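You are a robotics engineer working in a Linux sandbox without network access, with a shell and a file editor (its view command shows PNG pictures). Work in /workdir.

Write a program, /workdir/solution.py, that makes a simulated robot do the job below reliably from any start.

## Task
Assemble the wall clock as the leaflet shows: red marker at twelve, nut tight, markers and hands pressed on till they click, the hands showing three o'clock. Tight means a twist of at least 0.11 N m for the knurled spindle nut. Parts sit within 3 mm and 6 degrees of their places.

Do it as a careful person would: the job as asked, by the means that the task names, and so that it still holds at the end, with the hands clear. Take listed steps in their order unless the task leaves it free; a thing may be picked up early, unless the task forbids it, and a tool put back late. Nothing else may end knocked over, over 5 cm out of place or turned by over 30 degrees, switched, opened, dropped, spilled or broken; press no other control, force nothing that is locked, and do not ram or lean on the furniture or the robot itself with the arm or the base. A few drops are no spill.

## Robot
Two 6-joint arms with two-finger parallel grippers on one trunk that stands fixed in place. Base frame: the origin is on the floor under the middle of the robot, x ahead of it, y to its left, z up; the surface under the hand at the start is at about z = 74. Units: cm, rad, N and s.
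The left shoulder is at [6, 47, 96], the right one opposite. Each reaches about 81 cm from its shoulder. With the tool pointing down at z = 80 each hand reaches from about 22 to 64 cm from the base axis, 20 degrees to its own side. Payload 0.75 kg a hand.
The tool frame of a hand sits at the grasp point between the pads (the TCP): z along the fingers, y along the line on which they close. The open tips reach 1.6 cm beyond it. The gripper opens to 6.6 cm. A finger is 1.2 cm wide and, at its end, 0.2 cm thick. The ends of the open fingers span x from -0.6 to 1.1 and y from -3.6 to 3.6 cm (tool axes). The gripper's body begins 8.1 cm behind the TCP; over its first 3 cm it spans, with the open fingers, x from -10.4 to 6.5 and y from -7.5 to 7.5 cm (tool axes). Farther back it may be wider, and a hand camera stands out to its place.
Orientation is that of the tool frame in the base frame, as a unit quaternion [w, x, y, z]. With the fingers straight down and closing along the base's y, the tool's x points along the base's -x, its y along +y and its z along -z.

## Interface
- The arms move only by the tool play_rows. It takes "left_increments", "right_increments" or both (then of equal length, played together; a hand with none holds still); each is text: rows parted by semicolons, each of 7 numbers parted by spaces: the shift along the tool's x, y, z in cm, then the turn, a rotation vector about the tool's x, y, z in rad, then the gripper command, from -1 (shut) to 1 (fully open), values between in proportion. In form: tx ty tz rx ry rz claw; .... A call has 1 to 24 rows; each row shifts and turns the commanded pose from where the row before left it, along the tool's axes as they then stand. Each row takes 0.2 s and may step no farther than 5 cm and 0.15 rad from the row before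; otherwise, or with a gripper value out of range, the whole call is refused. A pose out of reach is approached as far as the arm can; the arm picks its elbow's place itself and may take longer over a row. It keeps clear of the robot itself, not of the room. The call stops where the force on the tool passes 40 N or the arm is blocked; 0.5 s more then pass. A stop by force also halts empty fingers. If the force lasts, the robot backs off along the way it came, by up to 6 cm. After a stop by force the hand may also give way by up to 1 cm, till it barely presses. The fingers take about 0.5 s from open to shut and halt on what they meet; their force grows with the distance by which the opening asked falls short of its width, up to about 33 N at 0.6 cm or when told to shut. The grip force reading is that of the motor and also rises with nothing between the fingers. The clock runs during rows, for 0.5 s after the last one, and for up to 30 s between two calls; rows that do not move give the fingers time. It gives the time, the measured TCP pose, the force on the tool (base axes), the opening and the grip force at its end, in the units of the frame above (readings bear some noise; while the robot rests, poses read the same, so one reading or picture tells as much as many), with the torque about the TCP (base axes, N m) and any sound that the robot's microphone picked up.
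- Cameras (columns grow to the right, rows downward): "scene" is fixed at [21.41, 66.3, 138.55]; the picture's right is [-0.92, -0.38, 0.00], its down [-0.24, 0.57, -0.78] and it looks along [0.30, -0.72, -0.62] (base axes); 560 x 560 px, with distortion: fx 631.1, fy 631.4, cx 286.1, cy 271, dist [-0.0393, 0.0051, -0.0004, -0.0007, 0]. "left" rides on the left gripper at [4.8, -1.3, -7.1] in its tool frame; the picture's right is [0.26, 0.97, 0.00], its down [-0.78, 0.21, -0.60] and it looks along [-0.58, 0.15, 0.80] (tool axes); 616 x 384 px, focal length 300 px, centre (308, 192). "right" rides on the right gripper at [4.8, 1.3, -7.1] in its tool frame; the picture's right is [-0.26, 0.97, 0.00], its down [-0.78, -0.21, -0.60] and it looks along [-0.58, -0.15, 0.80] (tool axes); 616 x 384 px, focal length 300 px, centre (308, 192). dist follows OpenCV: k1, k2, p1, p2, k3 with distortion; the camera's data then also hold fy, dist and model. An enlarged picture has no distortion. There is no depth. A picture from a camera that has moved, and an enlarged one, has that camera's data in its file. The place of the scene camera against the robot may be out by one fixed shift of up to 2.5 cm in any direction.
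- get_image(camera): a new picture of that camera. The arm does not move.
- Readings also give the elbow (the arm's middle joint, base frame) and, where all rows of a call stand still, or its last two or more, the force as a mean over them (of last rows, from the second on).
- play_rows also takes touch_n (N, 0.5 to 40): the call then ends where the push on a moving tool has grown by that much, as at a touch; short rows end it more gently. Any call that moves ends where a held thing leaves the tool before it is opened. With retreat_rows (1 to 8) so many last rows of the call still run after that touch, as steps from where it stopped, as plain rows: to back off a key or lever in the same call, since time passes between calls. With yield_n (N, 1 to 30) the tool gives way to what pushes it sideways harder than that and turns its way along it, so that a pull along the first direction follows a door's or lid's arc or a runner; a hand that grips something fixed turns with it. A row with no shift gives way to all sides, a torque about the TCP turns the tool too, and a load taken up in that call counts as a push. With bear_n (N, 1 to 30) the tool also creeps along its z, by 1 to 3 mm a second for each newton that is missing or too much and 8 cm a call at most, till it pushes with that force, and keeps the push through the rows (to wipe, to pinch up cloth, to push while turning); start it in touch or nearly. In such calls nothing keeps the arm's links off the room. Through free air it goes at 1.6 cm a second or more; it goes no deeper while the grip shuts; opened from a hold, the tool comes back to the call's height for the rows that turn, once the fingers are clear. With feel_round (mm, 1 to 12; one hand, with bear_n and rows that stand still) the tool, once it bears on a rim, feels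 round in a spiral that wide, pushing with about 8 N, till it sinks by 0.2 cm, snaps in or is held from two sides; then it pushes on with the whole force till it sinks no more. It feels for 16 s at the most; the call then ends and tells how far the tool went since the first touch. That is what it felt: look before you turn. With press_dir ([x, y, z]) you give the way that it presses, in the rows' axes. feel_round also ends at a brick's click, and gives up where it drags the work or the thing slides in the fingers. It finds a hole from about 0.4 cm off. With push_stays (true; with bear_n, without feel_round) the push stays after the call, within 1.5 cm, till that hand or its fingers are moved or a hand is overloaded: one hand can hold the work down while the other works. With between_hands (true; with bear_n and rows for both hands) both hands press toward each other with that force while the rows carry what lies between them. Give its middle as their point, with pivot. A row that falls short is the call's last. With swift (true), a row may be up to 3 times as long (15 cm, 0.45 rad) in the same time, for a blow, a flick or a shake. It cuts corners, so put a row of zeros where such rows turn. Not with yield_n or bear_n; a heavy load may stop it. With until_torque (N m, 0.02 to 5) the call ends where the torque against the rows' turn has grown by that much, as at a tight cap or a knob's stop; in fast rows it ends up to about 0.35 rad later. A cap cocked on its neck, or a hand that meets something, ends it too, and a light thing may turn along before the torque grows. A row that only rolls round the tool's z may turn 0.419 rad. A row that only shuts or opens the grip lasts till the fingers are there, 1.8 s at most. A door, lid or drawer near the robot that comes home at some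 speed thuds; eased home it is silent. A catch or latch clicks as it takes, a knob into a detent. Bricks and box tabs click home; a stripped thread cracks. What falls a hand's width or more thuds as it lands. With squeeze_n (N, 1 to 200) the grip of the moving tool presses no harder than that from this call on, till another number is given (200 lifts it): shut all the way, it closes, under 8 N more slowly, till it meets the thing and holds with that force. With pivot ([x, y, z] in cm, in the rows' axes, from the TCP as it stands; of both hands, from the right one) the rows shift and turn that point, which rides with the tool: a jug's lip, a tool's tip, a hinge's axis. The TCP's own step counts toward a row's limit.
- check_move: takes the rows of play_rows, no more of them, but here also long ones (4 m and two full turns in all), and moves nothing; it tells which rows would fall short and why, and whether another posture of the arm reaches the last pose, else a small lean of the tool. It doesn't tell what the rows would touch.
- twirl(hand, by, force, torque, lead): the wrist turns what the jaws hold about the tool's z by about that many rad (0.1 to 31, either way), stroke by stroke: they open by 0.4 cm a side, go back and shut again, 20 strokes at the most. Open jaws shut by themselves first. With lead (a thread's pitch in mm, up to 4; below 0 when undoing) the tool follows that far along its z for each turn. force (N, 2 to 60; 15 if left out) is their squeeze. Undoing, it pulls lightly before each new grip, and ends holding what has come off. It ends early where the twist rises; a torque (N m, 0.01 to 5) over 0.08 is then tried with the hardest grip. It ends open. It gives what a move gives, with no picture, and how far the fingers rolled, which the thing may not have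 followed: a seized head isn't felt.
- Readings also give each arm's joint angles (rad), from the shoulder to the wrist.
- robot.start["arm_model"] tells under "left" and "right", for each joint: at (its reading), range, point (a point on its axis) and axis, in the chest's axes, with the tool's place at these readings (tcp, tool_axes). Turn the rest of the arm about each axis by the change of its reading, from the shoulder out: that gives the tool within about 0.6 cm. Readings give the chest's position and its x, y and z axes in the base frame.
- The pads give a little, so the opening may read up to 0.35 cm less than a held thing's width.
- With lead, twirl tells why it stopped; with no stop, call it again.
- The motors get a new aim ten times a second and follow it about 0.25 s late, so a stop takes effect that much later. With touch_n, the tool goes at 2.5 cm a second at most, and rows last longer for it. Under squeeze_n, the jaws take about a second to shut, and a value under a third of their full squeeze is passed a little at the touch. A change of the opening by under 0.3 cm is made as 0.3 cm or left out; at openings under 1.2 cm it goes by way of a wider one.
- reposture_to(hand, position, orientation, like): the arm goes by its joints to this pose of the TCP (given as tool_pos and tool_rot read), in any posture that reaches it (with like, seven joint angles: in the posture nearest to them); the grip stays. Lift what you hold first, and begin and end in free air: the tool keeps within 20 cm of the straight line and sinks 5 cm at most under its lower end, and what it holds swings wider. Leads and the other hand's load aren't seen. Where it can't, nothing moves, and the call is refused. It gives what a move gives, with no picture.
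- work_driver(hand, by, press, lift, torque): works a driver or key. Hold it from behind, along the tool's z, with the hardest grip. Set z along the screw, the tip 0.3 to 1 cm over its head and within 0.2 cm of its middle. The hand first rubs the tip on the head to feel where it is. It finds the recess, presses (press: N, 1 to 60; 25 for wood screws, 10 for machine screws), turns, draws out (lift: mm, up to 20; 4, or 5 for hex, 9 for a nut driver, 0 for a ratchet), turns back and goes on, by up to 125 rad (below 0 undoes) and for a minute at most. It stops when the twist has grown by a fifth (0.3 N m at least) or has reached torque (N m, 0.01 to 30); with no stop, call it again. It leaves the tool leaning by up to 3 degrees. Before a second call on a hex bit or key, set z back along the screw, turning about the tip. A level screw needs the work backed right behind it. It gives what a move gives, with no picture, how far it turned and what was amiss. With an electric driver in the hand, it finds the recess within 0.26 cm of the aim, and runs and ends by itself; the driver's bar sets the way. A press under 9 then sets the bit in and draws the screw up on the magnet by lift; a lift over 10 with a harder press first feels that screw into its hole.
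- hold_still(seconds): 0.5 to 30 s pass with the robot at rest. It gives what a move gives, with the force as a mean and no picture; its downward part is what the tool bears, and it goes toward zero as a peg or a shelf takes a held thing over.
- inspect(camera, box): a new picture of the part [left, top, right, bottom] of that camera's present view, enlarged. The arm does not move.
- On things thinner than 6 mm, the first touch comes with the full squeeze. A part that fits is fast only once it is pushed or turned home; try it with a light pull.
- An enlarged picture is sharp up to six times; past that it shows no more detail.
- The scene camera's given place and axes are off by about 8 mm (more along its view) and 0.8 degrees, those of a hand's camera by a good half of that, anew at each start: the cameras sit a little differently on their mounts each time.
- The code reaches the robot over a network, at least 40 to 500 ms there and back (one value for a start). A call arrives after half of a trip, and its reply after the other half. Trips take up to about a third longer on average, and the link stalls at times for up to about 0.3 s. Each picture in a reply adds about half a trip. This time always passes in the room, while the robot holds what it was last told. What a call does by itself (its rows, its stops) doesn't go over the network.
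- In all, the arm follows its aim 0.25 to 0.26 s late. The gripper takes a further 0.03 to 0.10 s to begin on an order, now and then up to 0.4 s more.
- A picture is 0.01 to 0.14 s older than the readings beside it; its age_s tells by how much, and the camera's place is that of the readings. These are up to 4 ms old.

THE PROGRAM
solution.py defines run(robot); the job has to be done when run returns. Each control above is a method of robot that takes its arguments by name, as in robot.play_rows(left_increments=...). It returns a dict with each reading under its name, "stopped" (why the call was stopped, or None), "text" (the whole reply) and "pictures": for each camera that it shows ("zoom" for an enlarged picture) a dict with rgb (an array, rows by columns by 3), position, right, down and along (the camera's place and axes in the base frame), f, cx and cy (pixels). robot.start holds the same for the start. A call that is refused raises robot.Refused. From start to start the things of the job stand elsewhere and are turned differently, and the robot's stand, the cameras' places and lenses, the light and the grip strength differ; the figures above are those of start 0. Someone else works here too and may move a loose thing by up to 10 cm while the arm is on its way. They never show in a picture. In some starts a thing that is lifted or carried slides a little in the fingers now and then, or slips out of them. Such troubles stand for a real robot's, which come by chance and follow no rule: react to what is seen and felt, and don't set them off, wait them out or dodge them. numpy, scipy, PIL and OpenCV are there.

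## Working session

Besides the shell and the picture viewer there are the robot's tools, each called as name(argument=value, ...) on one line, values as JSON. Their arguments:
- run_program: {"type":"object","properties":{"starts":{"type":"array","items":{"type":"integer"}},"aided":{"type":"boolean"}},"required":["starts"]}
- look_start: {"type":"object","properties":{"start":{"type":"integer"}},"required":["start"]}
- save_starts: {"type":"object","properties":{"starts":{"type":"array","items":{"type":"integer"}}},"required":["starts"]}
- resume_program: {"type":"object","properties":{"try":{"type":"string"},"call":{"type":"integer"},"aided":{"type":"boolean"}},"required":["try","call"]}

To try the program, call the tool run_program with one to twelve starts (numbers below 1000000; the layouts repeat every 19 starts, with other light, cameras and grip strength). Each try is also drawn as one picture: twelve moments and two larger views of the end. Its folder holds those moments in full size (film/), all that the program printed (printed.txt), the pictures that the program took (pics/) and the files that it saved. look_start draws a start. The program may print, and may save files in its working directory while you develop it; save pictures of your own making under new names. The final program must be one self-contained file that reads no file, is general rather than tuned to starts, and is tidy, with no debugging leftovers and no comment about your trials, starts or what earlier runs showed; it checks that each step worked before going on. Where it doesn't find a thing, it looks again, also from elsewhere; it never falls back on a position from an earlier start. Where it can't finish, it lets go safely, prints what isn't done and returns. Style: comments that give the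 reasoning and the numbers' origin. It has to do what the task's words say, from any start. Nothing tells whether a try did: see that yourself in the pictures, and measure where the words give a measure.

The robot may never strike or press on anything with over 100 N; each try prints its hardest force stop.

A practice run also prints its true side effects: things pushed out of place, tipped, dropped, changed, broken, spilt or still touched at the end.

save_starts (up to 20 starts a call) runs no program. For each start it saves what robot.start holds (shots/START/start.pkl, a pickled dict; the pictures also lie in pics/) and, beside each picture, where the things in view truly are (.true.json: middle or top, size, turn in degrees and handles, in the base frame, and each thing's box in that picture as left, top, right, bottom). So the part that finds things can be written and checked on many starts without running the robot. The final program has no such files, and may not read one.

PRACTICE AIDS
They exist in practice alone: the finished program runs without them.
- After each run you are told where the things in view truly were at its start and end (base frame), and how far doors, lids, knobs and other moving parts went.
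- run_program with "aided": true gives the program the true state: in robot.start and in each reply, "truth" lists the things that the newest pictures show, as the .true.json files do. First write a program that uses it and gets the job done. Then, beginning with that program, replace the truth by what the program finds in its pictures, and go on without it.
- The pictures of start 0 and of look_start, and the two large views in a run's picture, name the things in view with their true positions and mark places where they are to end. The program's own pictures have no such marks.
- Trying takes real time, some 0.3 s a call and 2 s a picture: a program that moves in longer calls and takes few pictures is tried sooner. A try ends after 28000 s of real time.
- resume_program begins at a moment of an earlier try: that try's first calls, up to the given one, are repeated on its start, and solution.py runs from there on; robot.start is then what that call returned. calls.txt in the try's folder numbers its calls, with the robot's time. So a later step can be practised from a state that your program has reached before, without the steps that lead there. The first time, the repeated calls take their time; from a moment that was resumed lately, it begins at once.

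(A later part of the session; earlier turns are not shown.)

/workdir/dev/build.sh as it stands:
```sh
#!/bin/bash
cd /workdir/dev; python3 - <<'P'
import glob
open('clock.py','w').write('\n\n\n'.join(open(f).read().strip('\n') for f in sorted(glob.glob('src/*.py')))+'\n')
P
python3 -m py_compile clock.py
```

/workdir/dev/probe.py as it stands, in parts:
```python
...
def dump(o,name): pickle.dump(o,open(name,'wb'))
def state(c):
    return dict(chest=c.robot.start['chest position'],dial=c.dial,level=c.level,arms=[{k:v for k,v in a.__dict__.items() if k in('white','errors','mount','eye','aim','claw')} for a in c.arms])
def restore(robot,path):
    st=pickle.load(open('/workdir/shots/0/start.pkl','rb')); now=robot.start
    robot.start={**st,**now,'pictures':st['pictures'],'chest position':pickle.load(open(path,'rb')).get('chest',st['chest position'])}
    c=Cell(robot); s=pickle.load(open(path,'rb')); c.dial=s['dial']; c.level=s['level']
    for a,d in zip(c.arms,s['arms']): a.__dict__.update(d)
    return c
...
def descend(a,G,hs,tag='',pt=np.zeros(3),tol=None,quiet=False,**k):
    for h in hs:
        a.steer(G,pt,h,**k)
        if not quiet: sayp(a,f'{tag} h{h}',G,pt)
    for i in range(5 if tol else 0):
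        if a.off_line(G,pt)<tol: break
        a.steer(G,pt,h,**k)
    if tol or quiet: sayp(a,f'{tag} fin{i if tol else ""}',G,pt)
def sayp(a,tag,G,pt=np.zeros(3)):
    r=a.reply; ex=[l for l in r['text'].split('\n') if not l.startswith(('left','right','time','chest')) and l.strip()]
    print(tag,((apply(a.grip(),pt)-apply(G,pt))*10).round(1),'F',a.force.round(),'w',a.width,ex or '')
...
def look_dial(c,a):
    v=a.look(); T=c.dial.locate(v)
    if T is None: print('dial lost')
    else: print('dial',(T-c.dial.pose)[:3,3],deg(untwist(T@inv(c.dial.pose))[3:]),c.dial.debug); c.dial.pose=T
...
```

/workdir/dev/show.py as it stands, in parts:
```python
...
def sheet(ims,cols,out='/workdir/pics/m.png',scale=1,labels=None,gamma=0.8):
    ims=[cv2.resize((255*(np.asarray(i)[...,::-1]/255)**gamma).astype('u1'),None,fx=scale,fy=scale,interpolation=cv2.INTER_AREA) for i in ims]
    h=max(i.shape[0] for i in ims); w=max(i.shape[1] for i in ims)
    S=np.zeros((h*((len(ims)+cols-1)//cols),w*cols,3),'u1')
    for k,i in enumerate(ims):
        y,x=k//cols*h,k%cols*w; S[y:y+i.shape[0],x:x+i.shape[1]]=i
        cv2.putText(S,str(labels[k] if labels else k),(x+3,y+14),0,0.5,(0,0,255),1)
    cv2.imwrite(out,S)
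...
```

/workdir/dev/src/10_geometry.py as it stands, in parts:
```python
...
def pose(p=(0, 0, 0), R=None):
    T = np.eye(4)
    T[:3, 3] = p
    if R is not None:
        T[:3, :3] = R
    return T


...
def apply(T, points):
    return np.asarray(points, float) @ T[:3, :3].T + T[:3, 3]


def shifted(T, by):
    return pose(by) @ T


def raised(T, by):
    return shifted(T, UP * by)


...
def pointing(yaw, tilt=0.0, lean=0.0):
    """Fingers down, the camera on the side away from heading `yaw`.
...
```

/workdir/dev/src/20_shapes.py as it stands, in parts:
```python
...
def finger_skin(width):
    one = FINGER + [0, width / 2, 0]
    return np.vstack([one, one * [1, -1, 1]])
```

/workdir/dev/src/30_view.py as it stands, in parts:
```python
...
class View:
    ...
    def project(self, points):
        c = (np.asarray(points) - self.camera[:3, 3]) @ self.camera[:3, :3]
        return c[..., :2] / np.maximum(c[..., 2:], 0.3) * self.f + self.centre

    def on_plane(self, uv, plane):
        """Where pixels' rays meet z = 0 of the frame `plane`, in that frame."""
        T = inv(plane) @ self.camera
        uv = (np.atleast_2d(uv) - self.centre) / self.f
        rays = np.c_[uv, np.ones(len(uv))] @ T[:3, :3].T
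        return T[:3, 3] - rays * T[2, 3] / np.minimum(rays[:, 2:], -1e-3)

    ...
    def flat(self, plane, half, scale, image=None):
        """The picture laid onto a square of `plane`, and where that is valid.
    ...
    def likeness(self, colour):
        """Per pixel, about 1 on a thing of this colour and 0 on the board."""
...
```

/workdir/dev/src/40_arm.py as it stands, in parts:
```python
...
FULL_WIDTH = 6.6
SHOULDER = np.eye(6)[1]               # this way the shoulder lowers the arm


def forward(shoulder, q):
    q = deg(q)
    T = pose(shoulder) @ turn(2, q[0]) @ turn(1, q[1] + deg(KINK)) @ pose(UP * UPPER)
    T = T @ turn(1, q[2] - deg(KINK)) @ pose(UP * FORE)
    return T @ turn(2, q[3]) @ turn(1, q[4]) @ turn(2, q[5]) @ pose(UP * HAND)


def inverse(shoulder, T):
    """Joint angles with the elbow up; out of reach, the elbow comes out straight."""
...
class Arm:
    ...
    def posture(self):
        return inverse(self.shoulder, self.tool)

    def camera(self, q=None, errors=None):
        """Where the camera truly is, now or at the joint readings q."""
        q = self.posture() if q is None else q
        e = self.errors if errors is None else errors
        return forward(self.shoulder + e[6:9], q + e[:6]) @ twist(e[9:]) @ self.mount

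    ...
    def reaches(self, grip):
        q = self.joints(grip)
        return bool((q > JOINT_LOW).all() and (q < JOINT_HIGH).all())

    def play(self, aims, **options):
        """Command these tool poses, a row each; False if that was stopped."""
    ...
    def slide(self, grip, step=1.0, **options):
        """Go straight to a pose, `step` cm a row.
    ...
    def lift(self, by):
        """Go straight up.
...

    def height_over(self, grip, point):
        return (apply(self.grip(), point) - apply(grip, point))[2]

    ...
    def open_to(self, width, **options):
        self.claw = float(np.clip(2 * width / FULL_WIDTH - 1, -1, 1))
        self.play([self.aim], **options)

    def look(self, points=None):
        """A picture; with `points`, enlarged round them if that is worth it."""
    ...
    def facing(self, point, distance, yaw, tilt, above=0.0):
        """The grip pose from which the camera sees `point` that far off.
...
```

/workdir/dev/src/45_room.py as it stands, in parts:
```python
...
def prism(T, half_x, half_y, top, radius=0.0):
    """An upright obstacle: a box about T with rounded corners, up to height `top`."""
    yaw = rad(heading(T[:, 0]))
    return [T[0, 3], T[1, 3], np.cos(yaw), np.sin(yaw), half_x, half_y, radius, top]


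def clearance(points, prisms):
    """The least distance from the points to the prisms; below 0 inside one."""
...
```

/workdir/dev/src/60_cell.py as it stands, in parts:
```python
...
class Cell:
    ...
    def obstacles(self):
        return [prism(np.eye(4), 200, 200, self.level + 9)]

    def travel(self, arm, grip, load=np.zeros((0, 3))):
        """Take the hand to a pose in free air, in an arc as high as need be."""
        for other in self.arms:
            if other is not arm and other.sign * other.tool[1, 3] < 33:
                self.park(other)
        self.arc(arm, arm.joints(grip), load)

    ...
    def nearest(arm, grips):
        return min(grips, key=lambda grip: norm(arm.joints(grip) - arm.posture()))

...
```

run_program(starts=[0,1,4,5], aided=true)

```text
start 0: the program ran to its end; ended at 161 s after 92 calls; force stops 0; side effects: none; picture: runs/019_start0/film.png
truly, at the start (base frame, cm): terrazzo clock dial middle [49.3, -5.9, 78.0], turned -91.0 degrees; centre rosette middle [61.9, 10.0, 76.3], turned -91.0 degrees; round hour marker middle [41.8, 10.1, 75.7], turned -31.0 degrees; round hour marker middle [46.0, 31.8, 75.7], turned 119.0 degrees; yellow square hour marker middle [51.6, 23.0, 76.6], turned -91.0 degrees; round hour marker middle [50.4, 8.4, 75.7], turned 13.0 degrees; round hour marker middle [51.5, 17.8, 76.6], turned -91.0 degrees; green square hour marker middle [51.1, -24.4, 76.6], turned -91.0 degrees; round hour marker middle [41.1, -21.5, 75.7], turned -43.0 degrees; round hour marker middle [40.0, -28.5, 75.7], turned -66.0 degrees; blue square hour marker middle [37.9, 17.8, 75.8], turned -143.0 degrees; round hour marker middle [54.4, -31.9, 75.7], turned -90.0 degrees; round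 hour marker middle [51.0, -34.8, 76.6], turned -91.0 degrees; red square hour marker middle [42.0, -37.3, 75.8], turned -66.0 degrees; knurled spindle nut middle [62.0, 18.5, 76.4], turned -91.0 degrees; short hour hand middle [62.5, -20.3, 76.3], turned -56.0 degrees
truly, at the end (base frame, cm): terrazzo clock dial middle [49.3, -5.9, 78.0], turned -91.0 degrees; centre rosette middle [61.9, 10.0, 76.3], turned -91.0 degrees; round hour marker middle [41.8, 10.1, 75.7], turned -31.0 degrees; round hour marker middle [46.0, 31.8, 75.7], turned 119.0 degrees; yellow square hour marker middle [51.6, 23.0, 76.6], turned -91.0 degrees; round hour marker middle [50.4, 8.4, 75.7], turned 13.0 degrees; round hour marker middle [51.5, 17.8, 76.6], turned -91.0 degrees; green square hour marker middle [51.1, -24.4, 76.6], turned -91.0 degrees; round hour marker middle [41.1, -21.5, 75.7], turned -43.0 degrees; round hour marker middle [40.0, -28.5, 75.7], turned -66.0 degrees; blue square hour marker middle [37.9, 17.8, 75.8], turned -143.0 degrees; round hour marker middle [54.4, -31.9, 75.7], turned -90.0 degrees; red square hour marker middle [42.0, -37.3, 75.8], turned -66.0 degrees; knurled spindle nut middle [62.0, 18.5, 76.4], turned -91.0 degrees; short hour hand middle [62.5, -20.3, 76.3], turned -56.0 degrees; long minute hand middle [62.7, -33.1, 76.5], turned -156.0 degrees
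fingers [np.float32(0.9), np.float32(0.96)] n [12, 12] misfit [0.27 0.25 0.37 0.39 0.43 0.13] dial [49.44 -5.76 77.33] -0.6 0.17

start 1: the program ran to its end; ended at 160 s after 93 calls; force stops 0; side effects: none; picture: runs/019_start1/film.png
truly, at the start (base frame, cm): terrazzo clock dial middle [37.9, -7.9, 77.9], turned 67.0 degrees; centre rosette middle [62.3, 7.8, 76.3], turned -91.0 degrees; round hour marker middle [46.3, 10.5, 76.6], turned -91.0 degrees; round hour marker middle [40.9, 23.3, 75.7], turned 53.0 degrees; yellow square hour marker middle [50.3, 25.6, 75.8], turned -42.0 degrees; round hour marker middle [51.8, 10.4, 76.6], turned -91.0 degrees; round hour marker middle [51.9, 15.6, 76.6], turned -91.0 degrees; green square hour marker middle [51.3, -26.6, 76.6], turned -91.0 degrees; round hour marker middle [41.6, -25.2, 75.7], turned -55.0 degrees; round hour marker middle [45.8, -31.7, 76.6], turned -91.0 degrees; blue square hour marker middle [39.3, 12.0, 75.8], turned -57.0 degrees; round hour marker middle [56.9, -32.7, 75.7], turned 80.0 degrees; round hour marker middle [51.2, -37.0, 76.6], turned -91.0 degrees; red square hour marker middle [40.0, -35.7, 75.8], turned -51.0 degrees; knurled spindle nut middle [62.4, 16.3, 76.4], turned -91.0 degrees; short hour hand middle [62.8, -22.5, 76.3], turned -56.0 degrees
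truly, at the end (base frame, cm): terrazzo clock dial middle [37.9, -7.9, 77.9], turned 67.0 degrees; centre rosette middle [62.3, 7.8, 76.3], turned -91.0 degrees; round hour marker middle [46.3, 10.5, 76.6], turned -91.0 degrees; round hour marker middle [40.9, 23.3, 75.7], turned 53.0 degrees; yellow square hour marker middle [50.3, 25.6, 75.8], turned -42.0 degrees; round hour marker middle [51.8, 10.4, 76.6], turned -91.0 degrees; round hour marker middle [51.9, 15.6, 76.6], turned -91.0 degrees; green square hour marker middle [51.3, -26.6, 76.6], turned -91.0 degrees; round hour marker middle [41.6, -25.2, 75.7], turned -55.0 degrees; round hour marker middle [45.8, -31.7, 76.6], turned -91.0 degrees; blue square hour marker middle [39.3, 12.0, 75.8], turned -57.0 degrees; round hour marker middle [56.9, -32.7, 75.7], turned 80.0 degrees; round hour marker middle [51.2, -37.0, 76.6], turned -91.0 degrees; red square hour marker middle [40.0, -35.7, 75.8], turned -51.0 degrees; knurled spindle nut middle [62.4, 16.3, 76.4], turned -91.0 degrees; short hour hand middle [62.8, -22.5, 76.3], turned -56.0 degrees
fingers [np.float32(0.89), np.float32(0.78)] n [12, 12] misfit [0.32 0.29 0.35 0.49 0.46 0.27] dial [38.01 -7.78 77.35] 157.4 2.81

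start 4: the program ran to its end; ended at 131 s after 92 calls; force stops 0; side effects: none; picture: runs/019_start4/film.png
truly, at the start (base frame, cm): terrazzo clock dial middle [39.9, 1.3, 77.9], turned 100.0 degrees; centre rosette middle [62.0, 17.6, 76.3], turned -89.0 degrees; round hour marker middle [45.9, 19.9, 76.6], turned -89.0 degrees; round hour marker middle [40.1, 28.9, 75.7], turned 152.0 degrees; yellow square hour marker middle [55.1, 33.4, 75.8], turned 62.0 degrees; round hour marker middle [51.4, 19.9, 76.6], turned -89.0 degrees; round hour marker middle [56.0, 24.2, 75.7], turned -81.0 degrees; green square hour marker middle [51.9, -17.0, 76.6], turned -89.0 degrees; round hour marker middle [43.5, -14.1, 75.7], turned 11.0 degrees; round hour marker middle [38.7, -21.8, 75.7], turned -20.0 degrees; blue square hour marker middle [40.9, 24.0, 75.8], turned 46.0 degrees; round hour marker middle [52.0, -22.2, 76.6], turned -89.0 degrees; round hour marker middle [56.6, -28.2, 75.7], turned 168.0 degrees; red square hour marker middle [42.8, -24.2, 75.8], turned -171.0 degrees; knurled spindle nut middle [61.9, 26.1, 76.4], turned -89.0 degrees; short hour hand middle [63.2, -12.7, 76.3], turned -54.0 degrees
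truly, at the end (base frame, cm): terrazzo clock dial middle [39.9, 1.3, 77.9], turned 100.0 degrees; centre rosette middle [62.0, 17.6, 76.3], turned -89.0 degrees; round hour marker middle [45.9, 19.9, 76.6], turned -89.0 degrees; round hour marker middle [40.1, 28.9, 75.7], turned 152.0 degrees; round hour marker middle [51.4, 19.9, 76.6], turned -89.0 degrees; round hour marker middle [56.0, 24.2, 75.7], turned -81.0 degrees; green square hour marker middle [51.9, -17.0, 76.6], turned -89.0 degrees; round hour marker middle [43.5, -14.1, 75.7], turned 11.0 degrees; round hour marker middle [38.7, -21.8, 75.7], turned -20.0 degrees; blue square hour marker middle [40.9, 24.0, 75.8], turned 46.0 degrees; round hour marker middle [52.0, -22.2, 76.6], turned -89.0 degrees; round hour marker middle [56.6, -28.2, 75.7], turned 168.0 degrees; red square hour marker middle [42.8, -24.2, 75.8], turned -171.0 degrees; knurled spindle nut middle [61.9, 26.1, 76.4], turned -89.0 degrees; short hour hand middle [63.2, -12.7, 76.3], turned -54.0 degrees; long minute hand middle [63.7, -25.5, 76.5], turned -154.0 degrees
fingers [np.float32(0.83), np.float32(0.82)] n [12, 12] misfit [0.55 0.87 0.84 0.81 1.44 0.31] dial [39.89  1.57 77.32] -169.9 1.51

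start 5: the program ran to its end; ended at 159 s after 93 calls; force stops 0; side effects: none; picture: runs/019_start5/film.png
truly, at the start (base frame, cm): terrazzo clock dial middle [49.9, -8.4, 78.0], turned -90.0 degrees; centre rosette middle [62.4, 7.6, 76.3], turned -90.0 degrees; round hour marker middle [46.4, 10.1, 76.6], turned -90.0 degrees; round hour marker middle [44.8, 26.2, 75.7], turned -5.0 degrees; yellow square hour marker middle [55.1, 29.5, 75.8], turned 28.0 degrees; round hour marker middle [51.9, 10.1, 76.6], turned -90.0 degrees; round hour marker middle [60.4, 21.5, 75.7], turned 107.0 degrees; green square hour marker middle [51.9, -26.9, 76.6], turned -90.0 degrees; round hour marker middle [42.7, -23.9, 75.7], turned -154.0 degrees; round hour marker middle [46.4, -32.1, 76.6], turned -90.0 degrees; blue square hour marker middle [46.4, 15.3, 76.6], turned -90.0 degrees; round hour marker middle [55.6, -33.3, 75.7], turned -34.0 degrees; round hour marker middle [51.9, -37.3, 76.6], turned -90.0 degrees; red square hour marker middle [39.0, -35.3, 75.8], turned 13.0 degrees; knurled spindle nut middle [62.4, 16.1, 76.4], turned -90.0 degrees; short hour hand middle [63.3, -22.6, 76.3], turned -55.0 degrees
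truly, at the end (base frame, cm): terrazzo clock dial middle [49.9, -8.4, 78.0], turned -90.0 degrees; centre rosette middle [62.4, 7.6, 76.3], turned -90.0 degrees; round hour marker middle [46.4, 10.1, 76.6], turned -90.0 degrees; round hour marker middle [44.8, 26.2, 75.7], turned -5.0 degrees; yellow square hour marker middle [55.1, 29.5, 75.8], turned 28.0 degrees; round hour marker middle [51.9, 10.1, 76.6], turned -90.0 degrees; round hour marker middle [60.4, 21.5, 75.7], turned 107.0 degrees; green square hour marker middle [51.9, -26.9, 76.6], turned -90.0 degrees; round hour marker middle [42.7, -23.9, 75.7], turned -154.0 degrees; round hour marker middle [46.4, -32.1, 76.6], turned -90.0 degrees; blue square hour marker middle [46.4, 15.3, 76.6], turned -90.0 degrees; round hour marker middle [55.6, -33.3, 75.7], turned -34.0 degrees; round hour marker middle [51.9, -37.3, 76.6], turned -90.0 degrees; red square hour marker middle [39.0, -35.3, 75.8], turned 13.0 degrees; knurled spindle nut middle [62.4, 16.1, 76.4], turned -90.0 degrees; short hour hand middle [63.3, -22.6, 76.3], turned -55.0 degrees
fingers [np.float32(0.83), np.float32(0.81)] n [12, 12] misfit [0.43 0.4  0.44 0.37 0.42 0.25] dial [49.69 -7.92 77.38] 0.7 0.07
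```

```bash
cd /workdir; cat > /tmp/a.py <<'P'
import sys; sys.path.insert(0,'/workdir/dev')
from show import *
ims=[]
for s in (1,5):
    V=pickle.load(open(f'/workdir/runs/019_start{s}/views.pkl','rb')); ims+=[v.rgb for v in V]
sheet(ims,3,scale=0.85,gamma=1)
P
python3 /tmp/a.py
```

```text
(no output)
```

View /workdir/pics/m.png

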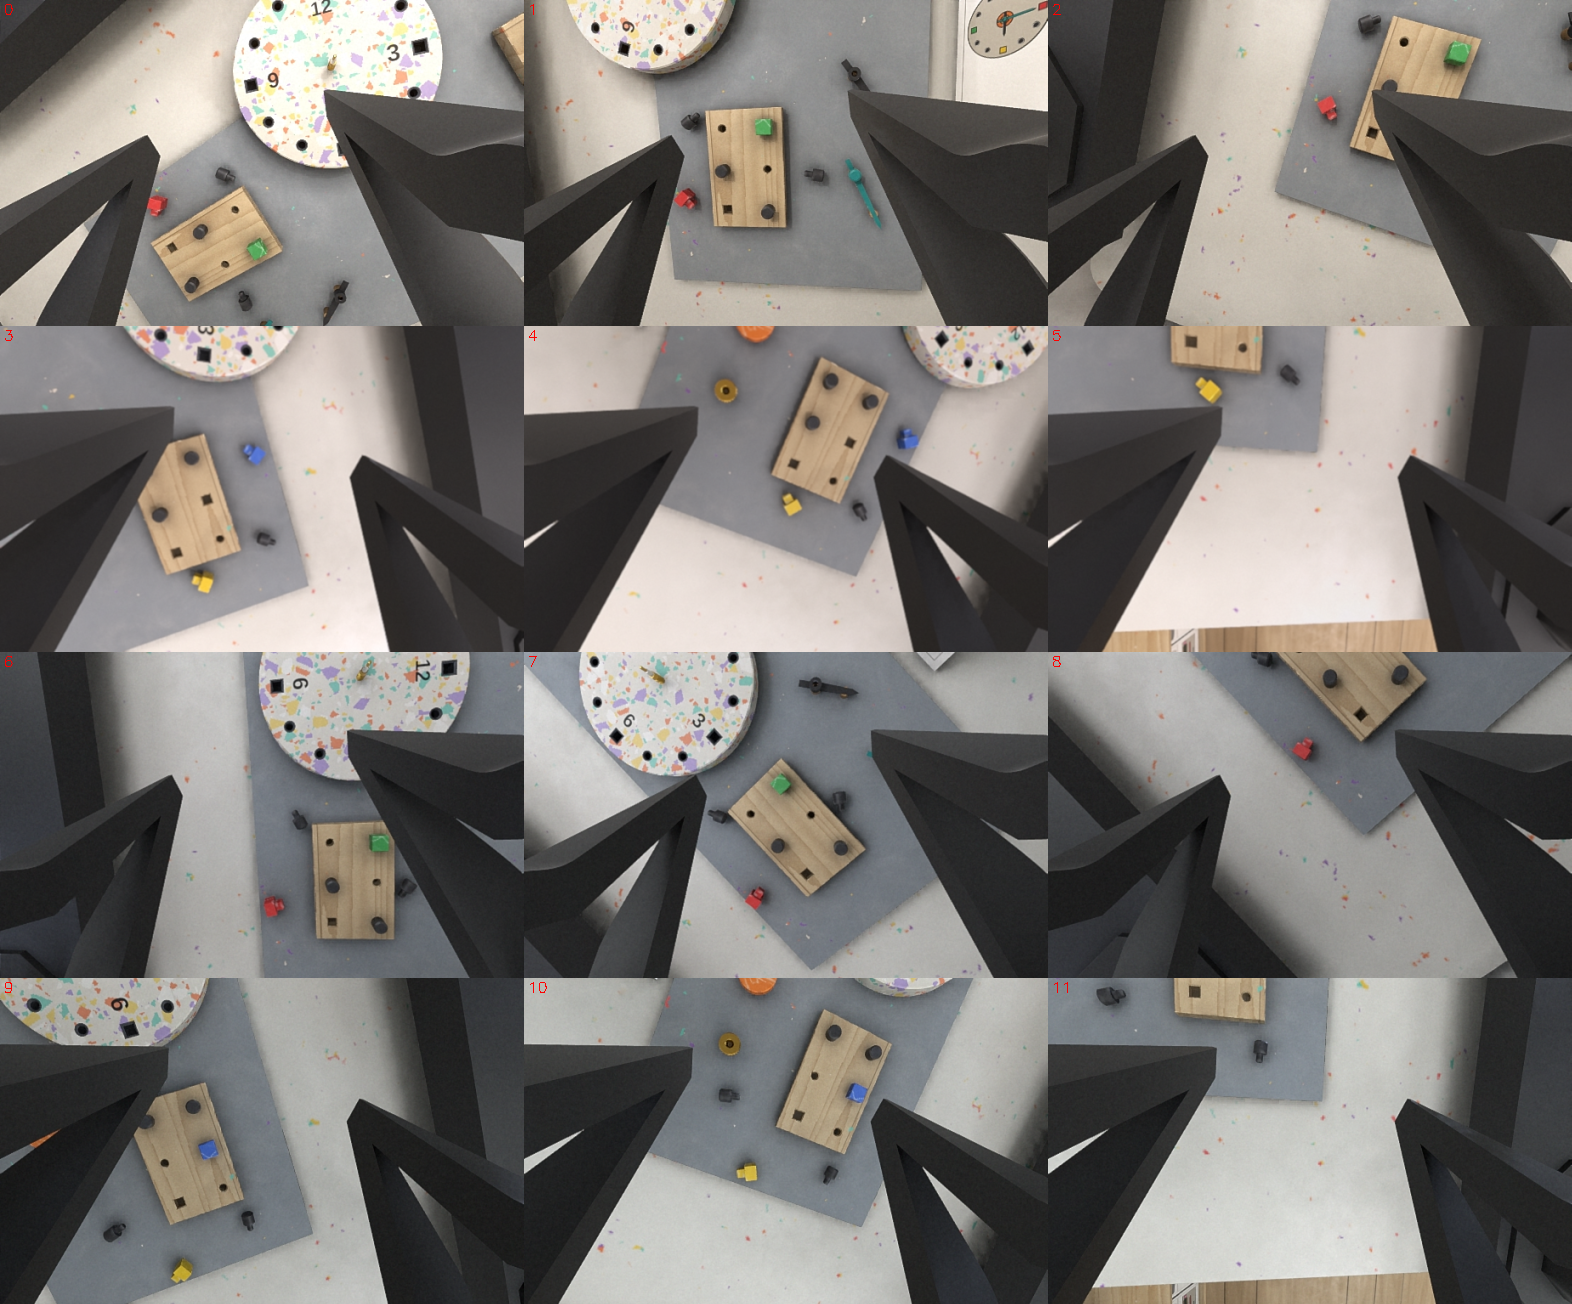

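```bash
cd /workdir; python3 - <<'P'
import re
s=open('dev/src/40_arm.py').read()
s=s.replace('''SHOULDER = np.eye(6)[1]               # this way the shoulder lowers the arm
''','''SHOULDER = np.eye(6)[1]               # this way the shoulder lowers the arm
# N m per rad that a joint lags its command, measured with the fingertips on the table.
STIFFNESS = np.array([180, 220, 230, 80, 120, 60])
''')
s=s.replace('''    def height_over(self''','''    def push(self, force):
        """One step toward pushing straight down with `force` N.

        A command that simply lies lower would shove sideways nearly as hard,
        so each joint is given the lead that its share of the force calls for.
        """
        q, tip = self.posture(), [0, 0, 1.5]
        levers = np.array([apply(forward(self.shoulder, q + d), tip) - apply(forward(self.shoulder, q), tip)
                           for d in np.eye(6) * 1e-4]) / 1e-2
        lead = 0.8 * levers @ (self.force - force * UP) / STIFFNESS
        return self.play([forward(self.shoulder, inverse(self.shoulder, self.aim) + lead)] * 2)

    def height_over(self''')
open('dev/src/40_arm.py','w').write(s)
P
dev/build.sh
cat > solution.py <<'E'
import sys; sys.path.insert(0,'/workdir/dev')
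from probe import *
def run(robot):
    c=restore(robot,'/workdir/runs/019_start1/state.pkl'); L,R=c.arms; a=R
    c.obstacles=lambda:[prism(np.eye(4),200,200,c.level+3),prism(c.dial.pose,0,0,c.level+6.5,1)]
    a.open_to(0); O=np.zeros(3)
    for dx in (8,-8):
        p=apply(c.dial.pose,apply(inv(c.dial.pose),c.dial.pose[:3,3]+[dx,0,0])*[1,1,0])
        G=c.nearest(a,[g for g in (pose(p)@pointing(y,t) for y in range(0,360,20) for t in (0,)) if a.reaches(g)])
        c.travel(a,raised(G,4)); descend(a,G,(2,1,.5,.2),'d',quiet=True)
        for f in (8,8,12,12,16,16,20,20,25,25,25,12,0):
            a.push(f); sayp(a,f'{dx} f{f}',G)
        a.lift(3); c.travel(a,raised(G,12)); look_dial(c,a)
    p=c.dial.pose[:3,3]*[1,1,0]+[-12,0,c.level+.3]
    G=pose(p)@pointing(0,10); a.open_to(6.6); c.travel(a,raised(G,7)); descend(a,G,(4,2,1,0),'d',quiet=True)
    for k in range(1,12,2):
        a.slide(shifted(G,[k,0,0.04*k]),0.5); sayp(a,f'push{k}',G)
    a.slide(shifted(G,[9,0,1])); a.lift(8); look_dial(c,a)
E
```

```text
(no output)
```

resume_program(try="runs/019_start1", call=93, aided=true)

```text
start 1: the program ran to its end; ended at 244 s after 59 calls; force stops 3, the hardest at 40 N; side effects: none; picture: runs/020_start1/film.png
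truly, at the start (base frame, cm): terrazzo clock dial middle [37.9, -7.9, 77.9], turned 67.0 degrees; centre rosette middle [62.3, 7.8, 76.3], turned -91.0 degrees; round hour marker middle [46.3, 10.5, 76.6], turned -91.0 degrees; round hour marker middle [40.9, 23.3, 75.7], turned 53.0 degrees; yellow square hour marker middle [50.3, 25.6, 75.8], turned -42.0 degrees; round hour marker middle [51.8, 10.4, 76.6], turned -91.0 degrees; round hour marker middle [51.9, 15.6, 76.6], turned -91.0 degrees; green square hour marker middle [51.3, -26.6, 76.6], turned -91.0 degrees; round hour marker middle [41.6, -25.2, 75.7], turned -55.0 degrees; round hour marker middle [45.8, -31.7, 76.6], turned -91.0 degrees; blue square hour marker middle [39.3, 12.0, 75.8], turned -57.0 degrees; round hour marker middle [56.9, -32.7, 75.7], turned 80.0 degrees; round hour marker middle [51.2, -37.0, 76.6], turned -91.0 degrees; red square hour marker middle [40.0, -35.7, 75.8], turned -51.0 degrees; knurled spindle nut middle [62.4, 16.3, 76.4], turned -91.0 degrees; short hour hand middle [62.8, -22.5, 76.3], turned -56.0 degrees
truly, at the end (base frame, cm): terrazzo clock dial middle [44.0, -6.7, 77.9], turned 71.0 degrees; centre rosette middle [66.9, 7.8, 76.3], turned -92.0 degrees; round hour marker middle [51.1, 10.9, 76.6], turned -92.0 degrees; round hour marker middle [45.4, 23.4, 75.7], turned -130.0 degrees; yellow square hour marker middle [55.3, 25.9, 75.8], turned -43.0 degrees; round hour marker middle [56.6, 10.7, 76.6], turned -92.0 degrees; round hour marker middle [56.8, 15.9, 76.6], turned -92.0 degrees; green square hour marker middle [55.1, -26.3, 76.6], turned -92.0 degrees; round hour marker middle [45.1, -24.4, 75.7], turned -57.0 degrees; round hour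 marker middle [49.4, -31.3, 76.6], turned -92.0 degrees; blue square hour marker middle [44.0, 12.6, 75.8], turned -57.0 degrees; round hour marker middle [60.4, -32.7, 75.7], turned 78.0 degrees; round hour marker middle [54.6, -36.7, 76.6], turned -93.0 degrees; red square hour marker middle [43.4, -35.1, 75.8], turned -52.0 degrees; knurled spindle nut middle [67.3, 16.3, 76.4], turned -92.0 degrees; short hour hand middle [66.6, -22.5, 76.3], turned -59.0 degrees
f8 [ 0.8  0.2 -1.3] F [ 0. -0.  5.] w 0.0 
8 f8 [ 1.   0.1 -2.6] F [-2. -3.  7.] w 0.0 
8 f12 [ 1.1  0.1 -2.6] F [ 2.  2. 12.] w 0.0 
8 f12 [ 1.1  0.1 -2.6] F [-7. -7. 11.] w 0.0 
8 f16 [ 1.  -0.  -2.6] F [ 5.  3. 17.] w 0.0 
8 f16 [ 0.7 -0.3 -2.6] F [ 3.  5. 14.] w 0.0 
8 f20 [ 0.7 -0.3 -2.7] F [ 2.  1. 20.] w 0.0 
8 f20 [ 0.9 -0.2 -2.7] F [ 2.  3. 21.] w 0.0 
8 f25 [ 1.  -0.1 -2.8] F [-2. -0. 25.] w 0.0 
8 f25 [ 1.  -0.1 -2.8] F [-3. -3. 25.] w 0.0 
8 f25 [ 1.  -0.1 -2.8] F [ 6.  5. 27.] w 0.0 
8 f12 [ 2.   1.  -2.4] F [-13. -12.   7.] w 0.0 
8 f0 [ 1.8  0.8 -2.4] F [9. 8. 8.] w 0.0 
dial [0.   0.01 0.03] [0.1  0.2  0.03] (np.int64(182), np.float64(0.1984000690214175))
d fin [ 0.5 -0.5  2.3] F [2. 2. 3.] w 0.0 
-8 f8 [-0.  -1.7 -0.8] F [ 0. -2.  5.] w 0.0 
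-8 f8 [-0.9 -1.8 -2.3] F [-1. -0.  5.] w 0.0 
-8 f12 [-1.2 -2.1 -3.5] F [ 5.  8. 16.] w 0.0 
-8 f12 [-1.2 -2.  -3.6] F [-2. -2. 14.] w 0.0 
-8 f16 [-1.2 -2.  -3.5] F [-2. -3. 14.] w 0.0 
-8 f16 [-1.3 -2.1 -3.5] F [-1. -1. 14.] w 0.0 
-8 f20 [-1.2 -2.1 -3.5] F [ 1.  1. 19.] w 0.0 
-8 f20 [-1.2 -2.1 -3.5] F [-1. -2. 17.] w 0.0 
-8 f25 [-1.2 -2.2 -3.5] F [ 6.  8. 29.] w 0.0 
-8 f25 [-1.2 -2.  -3.5] F [-7. -8. 19.] w 0.0 
-8 f25 [-1.2 -2.2 -3.5] F [ 5.  9. 30.] w 0.0 
-8 f12 [-1.2 -2.  -3.5] F [-4. -6. 12.] w 0.0 
-8 f0 [-1.3 -2.  -3.5] F [-1. -3.  5.] w 0.0 
dial [ 0.01 -0.02 -0.03] [-0.11 -0.25 -0.08] (np.int64(332), np.float64(0.1980442252945618))
d fin [ 0.9 -0.9  0.8] F [0. 1. 2.] w 6.59 
push1 [ 5.9 -4.4 -3.6] F [-4. -6.  3.] w 6.59 
push3 [12.4  4.7 -2.7] F [-18. -10.   4.] w 6.59 
push5 [19.8  2.1 -2.2] F [ 0. -1. -0.] w 6.59 ['stops so far: 1, the hardest at 40 N', 'stopped in row 7 (right hand): the force on the tool passed its limit at 40 N (the readings are from after the stop); the commanded pose is now the measured one']
push7 [23.7  3.4 -1.6] F [ 1.  1. -1.] w 6.59 ['stops so far: 2, the hardest at 40 N', 'stopped in row 9 (right hand): the force on the tool passed its limit at 40 N (the readings are from after the stop); the commanded pose is now the measured one']
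push9 [55.5  7.6  1.1] F [-24.  -7.   6.] w 6.59 ['stops so far: 2, the hardest at 40 N']
push11 [68.4  5.6  0.1] F [1. 3. 1.] w 6.59 ['stops so far: 3, the hardest at 40 N', 'stopped in row 6 (right hand): the force on the tool passed its limit at 40 N (the readings are from after the stop); the commanded pose is now the measured one']
dial [ 6.07  1.23 -0.  ] [-0.08  1.16  3.87] (np.int64(475), np.float64(0.20500573576489586))
```

```bash
cd /workdir
cat > solution.py <<'E'
import sys; sys.path.insert(0,'/workdir/dev')
from probe import *
def run(robot):
    c=restore(robot,'/workdir/runs/019_start1/state.pkl'); L,R=c.arms; a=R
    c.obstacles=lambda:[prism(np.eye(4),200,200,c.level-.9),prism(c.dial.pose,0,0,c.level+3,11),prism(pose([55,0,0]),16,60,c.level+3)]
    a.open_to(6.6); V=[]
    for p,yaw,tilt in (([32,-14,75],70,40),([32,-14,75],90,50),([18,-10,76],180,0)):
        G=a.facing(np.array(p,float),20,yaw,tilt,-12 if tilt else 10)
        print(a.reaches(G),clearance(apply(G,np.vstack([BODY,finger_skin(6.6)])),c.obstacles()))
        if a.reaches(G): c.travel(a,G); V.append(a.look())
    dump(V,'v.pkl')
E
python3 - <<'P'
import sys; sys.path.insert(0,'/workdir/dev')
from probe import *
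class Rb: start=pickle.load(open('/workdir/shots/0/start.pkl','rb'))
c=restore(Rb,'/workdir/runs/019_start1/state.pkl'); a=c.arms[1]
P=[prism(np.eye(4),200,200,c.level-.9),prism(c.dial.pose,0,0,c.level+3,11),prism(pose([55,0,0]),16,60,c.level+3)]
out=[]
for yaw in range(0,360,10):
  for tilt in range(10,60,5):
    for ab in (0,10,20):
      G=a.facing(np.array([31,-13,75.]),20,yaw,tilt,ab)
      cl=clearance(apply(G,np.vstack([BODY,finger_skin(6.6)])),P)
      if a.reaches(G) and cl>1: out.append(((G@a.eye)[2,3].round(1),yaw,tilt,ab,cl.round(1)))
print(sorted(out)[:12])
P
```

```text
[(np.float64(78.2), 0, 45, 0, np.float64(1.0)), (np.float64(78.2), 0, 55, 10, np.float64(2.5)), (np.float64(78.2), 10, 45, 0, np.float64(1.0)), (np.float64(78.2), 10, 55, 10, np.float64(2.5)), (np.float64(78.2), 20, 45, 0, np.float64(1.0)), (np.float64(78.2), 90, 45, 0, np.float64(1.0)), (np.float64(78.2), 90, 55, 10, np.float64(2.1)), (np.float64(78.2), 320, 45, 0, np.float64(1.0)), (np.float64(78.2), 320, 55, 10, np.float64(2.1)), (np.float64(78.2), 330, 45, 0, np.float64(1.0)), (np.float64(78.2), 330, 55, 10, np.float64(2.5)), (np.float64(78.2), 340, 45, 0, np.float64(1.0))]
```

```bash
cd /workdir; sed -i 's/for p,yaw,tilt in .*/for p,yaw,tilt in (([31,-13,76],90,45),([18,-10,76],160,10)):/; s/-12 if tilt else 10/0/' solution.py; cat solution.py | tail -5
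```

```text
    for p,yaw,tilt in (([31,-13,76],90,45),([18,-10,76],160,10)):
        G=a.facing(np.array(p,float),20,yaw,tilt,0)
        print(a.reaches(G),clearance(apply(G,np.vstack([BODY,finger_skin(6.6)])),c.obstacles()))
        if a.reaches(G): c.travel(a,G); V.append(a.look())
    dump(V,'v.pkl')
```

resume_program(try="runs/019_start1", call=93, aided=true)

```text
start 1: the program ran to its end; ended at 175 s after 7 calls; force stops 0; side effects: none; picture: runs/021_start1/film.png
truly, at the start (base frame, cm): terrazzo clock dial middle [37.9, -7.9, 77.9], turned 67.0 degrees; centre rosette middle [62.3, 7.8, 76.3], turned -91.0 degrees; round hour marker middle [46.3, 10.5, 76.6], turned -91.0 degrees; round hour marker middle [40.9, 23.3, 75.7], turned 53.0 degrees; yellow square hour marker middle [50.3, 25.6, 75.8], turned -42.0 degrees; round hour marker middle [51.8, 10.4, 76.6], turned -91.0 degrees; round hour marker middle [51.9, 15.6, 76.6], turned -91.0 degrees; green square hour marker middle [51.3, -26.6, 76.6], turned -91.0 degrees; round hour marker middle [41.6, -25.2, 75.7], turned -55.0 degrees; round hour marker middle [45.8, -31.7, 76.6], turned -91.0 degrees; blue square hour marker middle [39.3, 12.0, 75.8], turned -57.0 degrees; round hour marker middle [56.9, -32.7, 75.7], turned 80.0 degrees; round hour marker middle [51.2, -37.0, 76.6], turned -91.0 degrees; red square hour marker middle [40.0, -35.7, 75.8], turned -51.0 degrees; knurled spindle nut middle [62.4, 16.3, 76.4], turned -91.0 degrees; short hour hand middle [62.8, -22.5, 76.3], turned -56.0 degrees
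truly, at the end (base frame, cm): terrazzo clock dial middle [37.9, -7.9, 77.9], turned 67.0 degrees; centre rosette middle [62.3, 7.8, 76.3], turned -91.0 degrees; round hour marker middle [46.3, 10.5, 76.6], turned -91.0 degrees; round hour marker middle [40.9, 23.3, 75.7], turned 53.0 degrees; yellow square hour marker middle [50.3, 25.6, 75.8], turned -42.0 degrees; round hour marker middle [51.8, 10.4, 76.6], turned -91.0 degrees; round hour marker middle [51.9, 15.6, 76.6], turned -91.0 degrees; green square hour marker middle [51.3, -26.6, 76.6], turned -91.0 degrees; round hour marker middle [41.6, -25.2, 75.7], turned -55.0 degrees; round hour marker middle [45.8, -31.7, 76.6], turned -91.0 degrees; blue square hour marker middle [39.3, 12.0, 75.8], turned -57.0 degrees; round hour marker middle [56.9, -32.7, 75.7], turned 80.0 degrees; round hour marker middle [51.2, -37.0, 76.6], turned -91.0 degrees; knurled spindle nut middle [62.4, 16.3, 76.4], turned -91.0 degrees; short hour hand middle [62.8, -22.5, 76.3], turned -56.0 degrees; long minute hand middle [62.9, -35.3, 76.5], turned -156.0 degrees
True 2.027025254567178
True 4.511005522713035
```

```bash
cd /workdir; cat > /tmp/a.py <<'P'
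import sys; sys.path.insert(0,'/workdir/dev')
from show import *
V=pickle.load(open(f'/workdir/runs/021_start1/v.pkl','rb')); sheet([v.rgb for v in V],2,scale=1.2,gamma=.6)
P
python3 /tmp/a.py
```

```text
(no output)
```

View /workdir/pics/m.png

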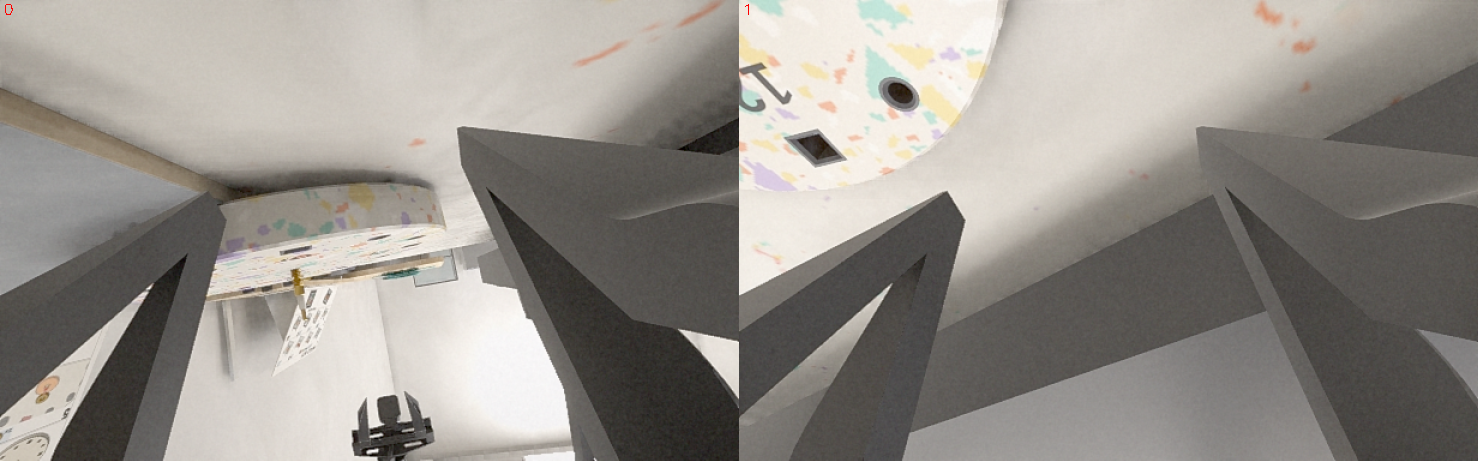

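```bash
cd /workdir; cat > /tmp/a.py <<'P'
import sys; sys.path.insert(0,'/workdir/dev')
from show import *
v=pickle.load(open(f'/workdir/runs/021_start1/v.pkl','rb'))[1]
px=lambda x,y:[(x-739)/1.2,y/1.2]
lo=v.on_plane([px(945,329),px(1213,195),px(1478,64)],pose([0,0,73.9])); print(lo)
x=lo[:,0].mean()
for p in (px(910,434),px(1266,312)):
    r=v.camera[:3,:3]@np.r_[(np.array(p)-v.centre)/v.f,1]; print(v.camera[:3,3]+r*(x-v.camera[0,3])/r[0])
ims=[]
for s in (0,1,4,5):
    V=pickle.load(open(f'/workdir/runs/019_start{s}/views.pkl','rb')); lv=pickle.load(open(f'/workdir/runs/019_start{s}/state.pkl','rb'))['level']
    acc=0;n=0
    for v in V:
        P=pose([45,-3,lv]); im,ok=v.flat(P,50,5); 
        acc=acc+im*ok[...,None].astype(float); n=n+ok[...,None]
    ims.append(np.rot90((acc/np.maximum(n,1))[:,75:425]).astype('u1').copy())
sheet(ims,2,scale=1.3,gamma=1)
P
python3 /tmp/a.py
```

```text
[[ 14.54   8.88   0.  ]
 [ 14.56 -15.81   0.  ]
 [ 14.49 -28.77   0.  ]]
[14.53  9.51 81.87]
[ 14.53 -16.1   81.91]
```

View /workdir/pics/m.png

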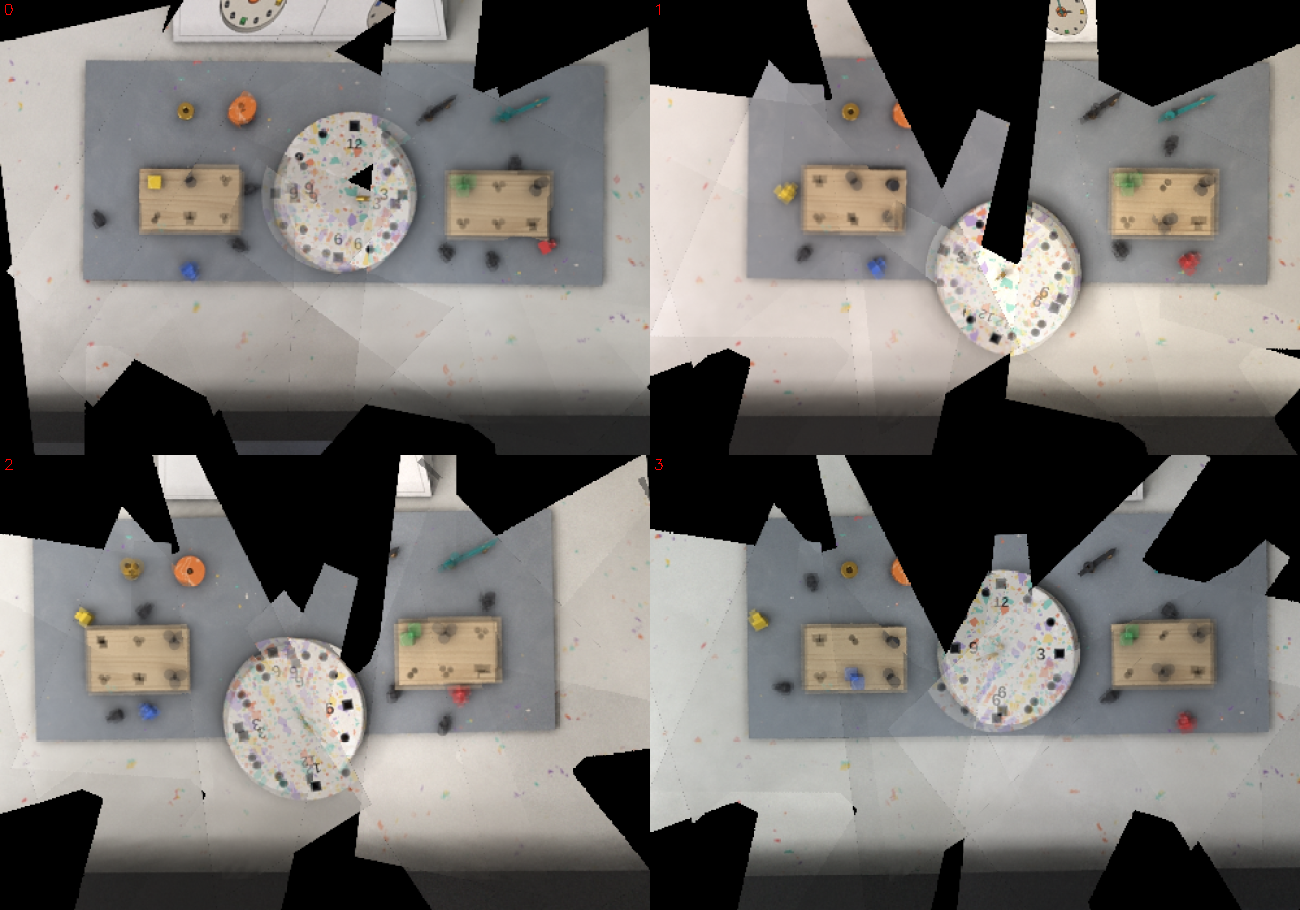

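```bash
cd /workdir
cat > /tmp/a.py <<'P'
import sys; sys.path.insert(0,'/workdir/dev')
from show import *
from scipy.ndimage import maximum_filter
def disc(d): return cv2.getStructuringElement(cv2.MORPH_ELLIPSE,(d|1,d|1))
def spots(view,colour,level,size=1.1,wide=6,thr=.2):
    plane=pose([*view.camera[:2,3],level]); sc=8
    like,valid=view.flat(plane,32,sc,view.likeness(colour))
    like=cv2.morphologyEx(cv2.GaussianBlur(like,(0,0),1.5),cv2.MORPH_OPEN,disc(int(size*sc)))
    like=cv2.GaussianBlur(like-cv2.morphologyEx(like,cv2.MORPH_OPEN,disc(wide*sc)),(0,0),2.5)
    v,u=np.nonzero((like==cv2.dilate(like,disc(int(2.4*sc))))&(like>thr)&(cv2.erode(valid,disc(3*sc))>0))
    return apply(plane,np.c_[u/sc-32,32-v/sc,0*u]),like[v,u]
ims=[]
for s in (0,1,4,5):
    V=pickle.load(open(f'/workdir/runs/019_start{s}/views.pkl','rb')); lv=pickle.load(open(f'/workdir/runs/019_start{s}/state.pkl','rb'))['level']
    for v in (V[1],V[4],V[3]):
        im=v.rgb.copy()
        for col in ('black','red','orange','brass','yellow','green','teal','blue'):
            for p,l in zip(*spots(v,col,lv+1.2,thr=.1 if col=='black' else .2)):
                u=v.project(p).astype(int); cv2.circle(im,tuple(u),2,(255,0,255),-1); cv2.putText(im,col[:3]+'%d'%(l*100),tuple(u+[8,{'brass':12,'orange':-12}.get(col,0)]),0,.42,(255,0,0),1,cv2.LINE_AA)
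        ims.append(im)
sheet(ims,3,scale=.85,gamma=1)
P
python3 /tmp/a.py
```

```text
(no output)
```

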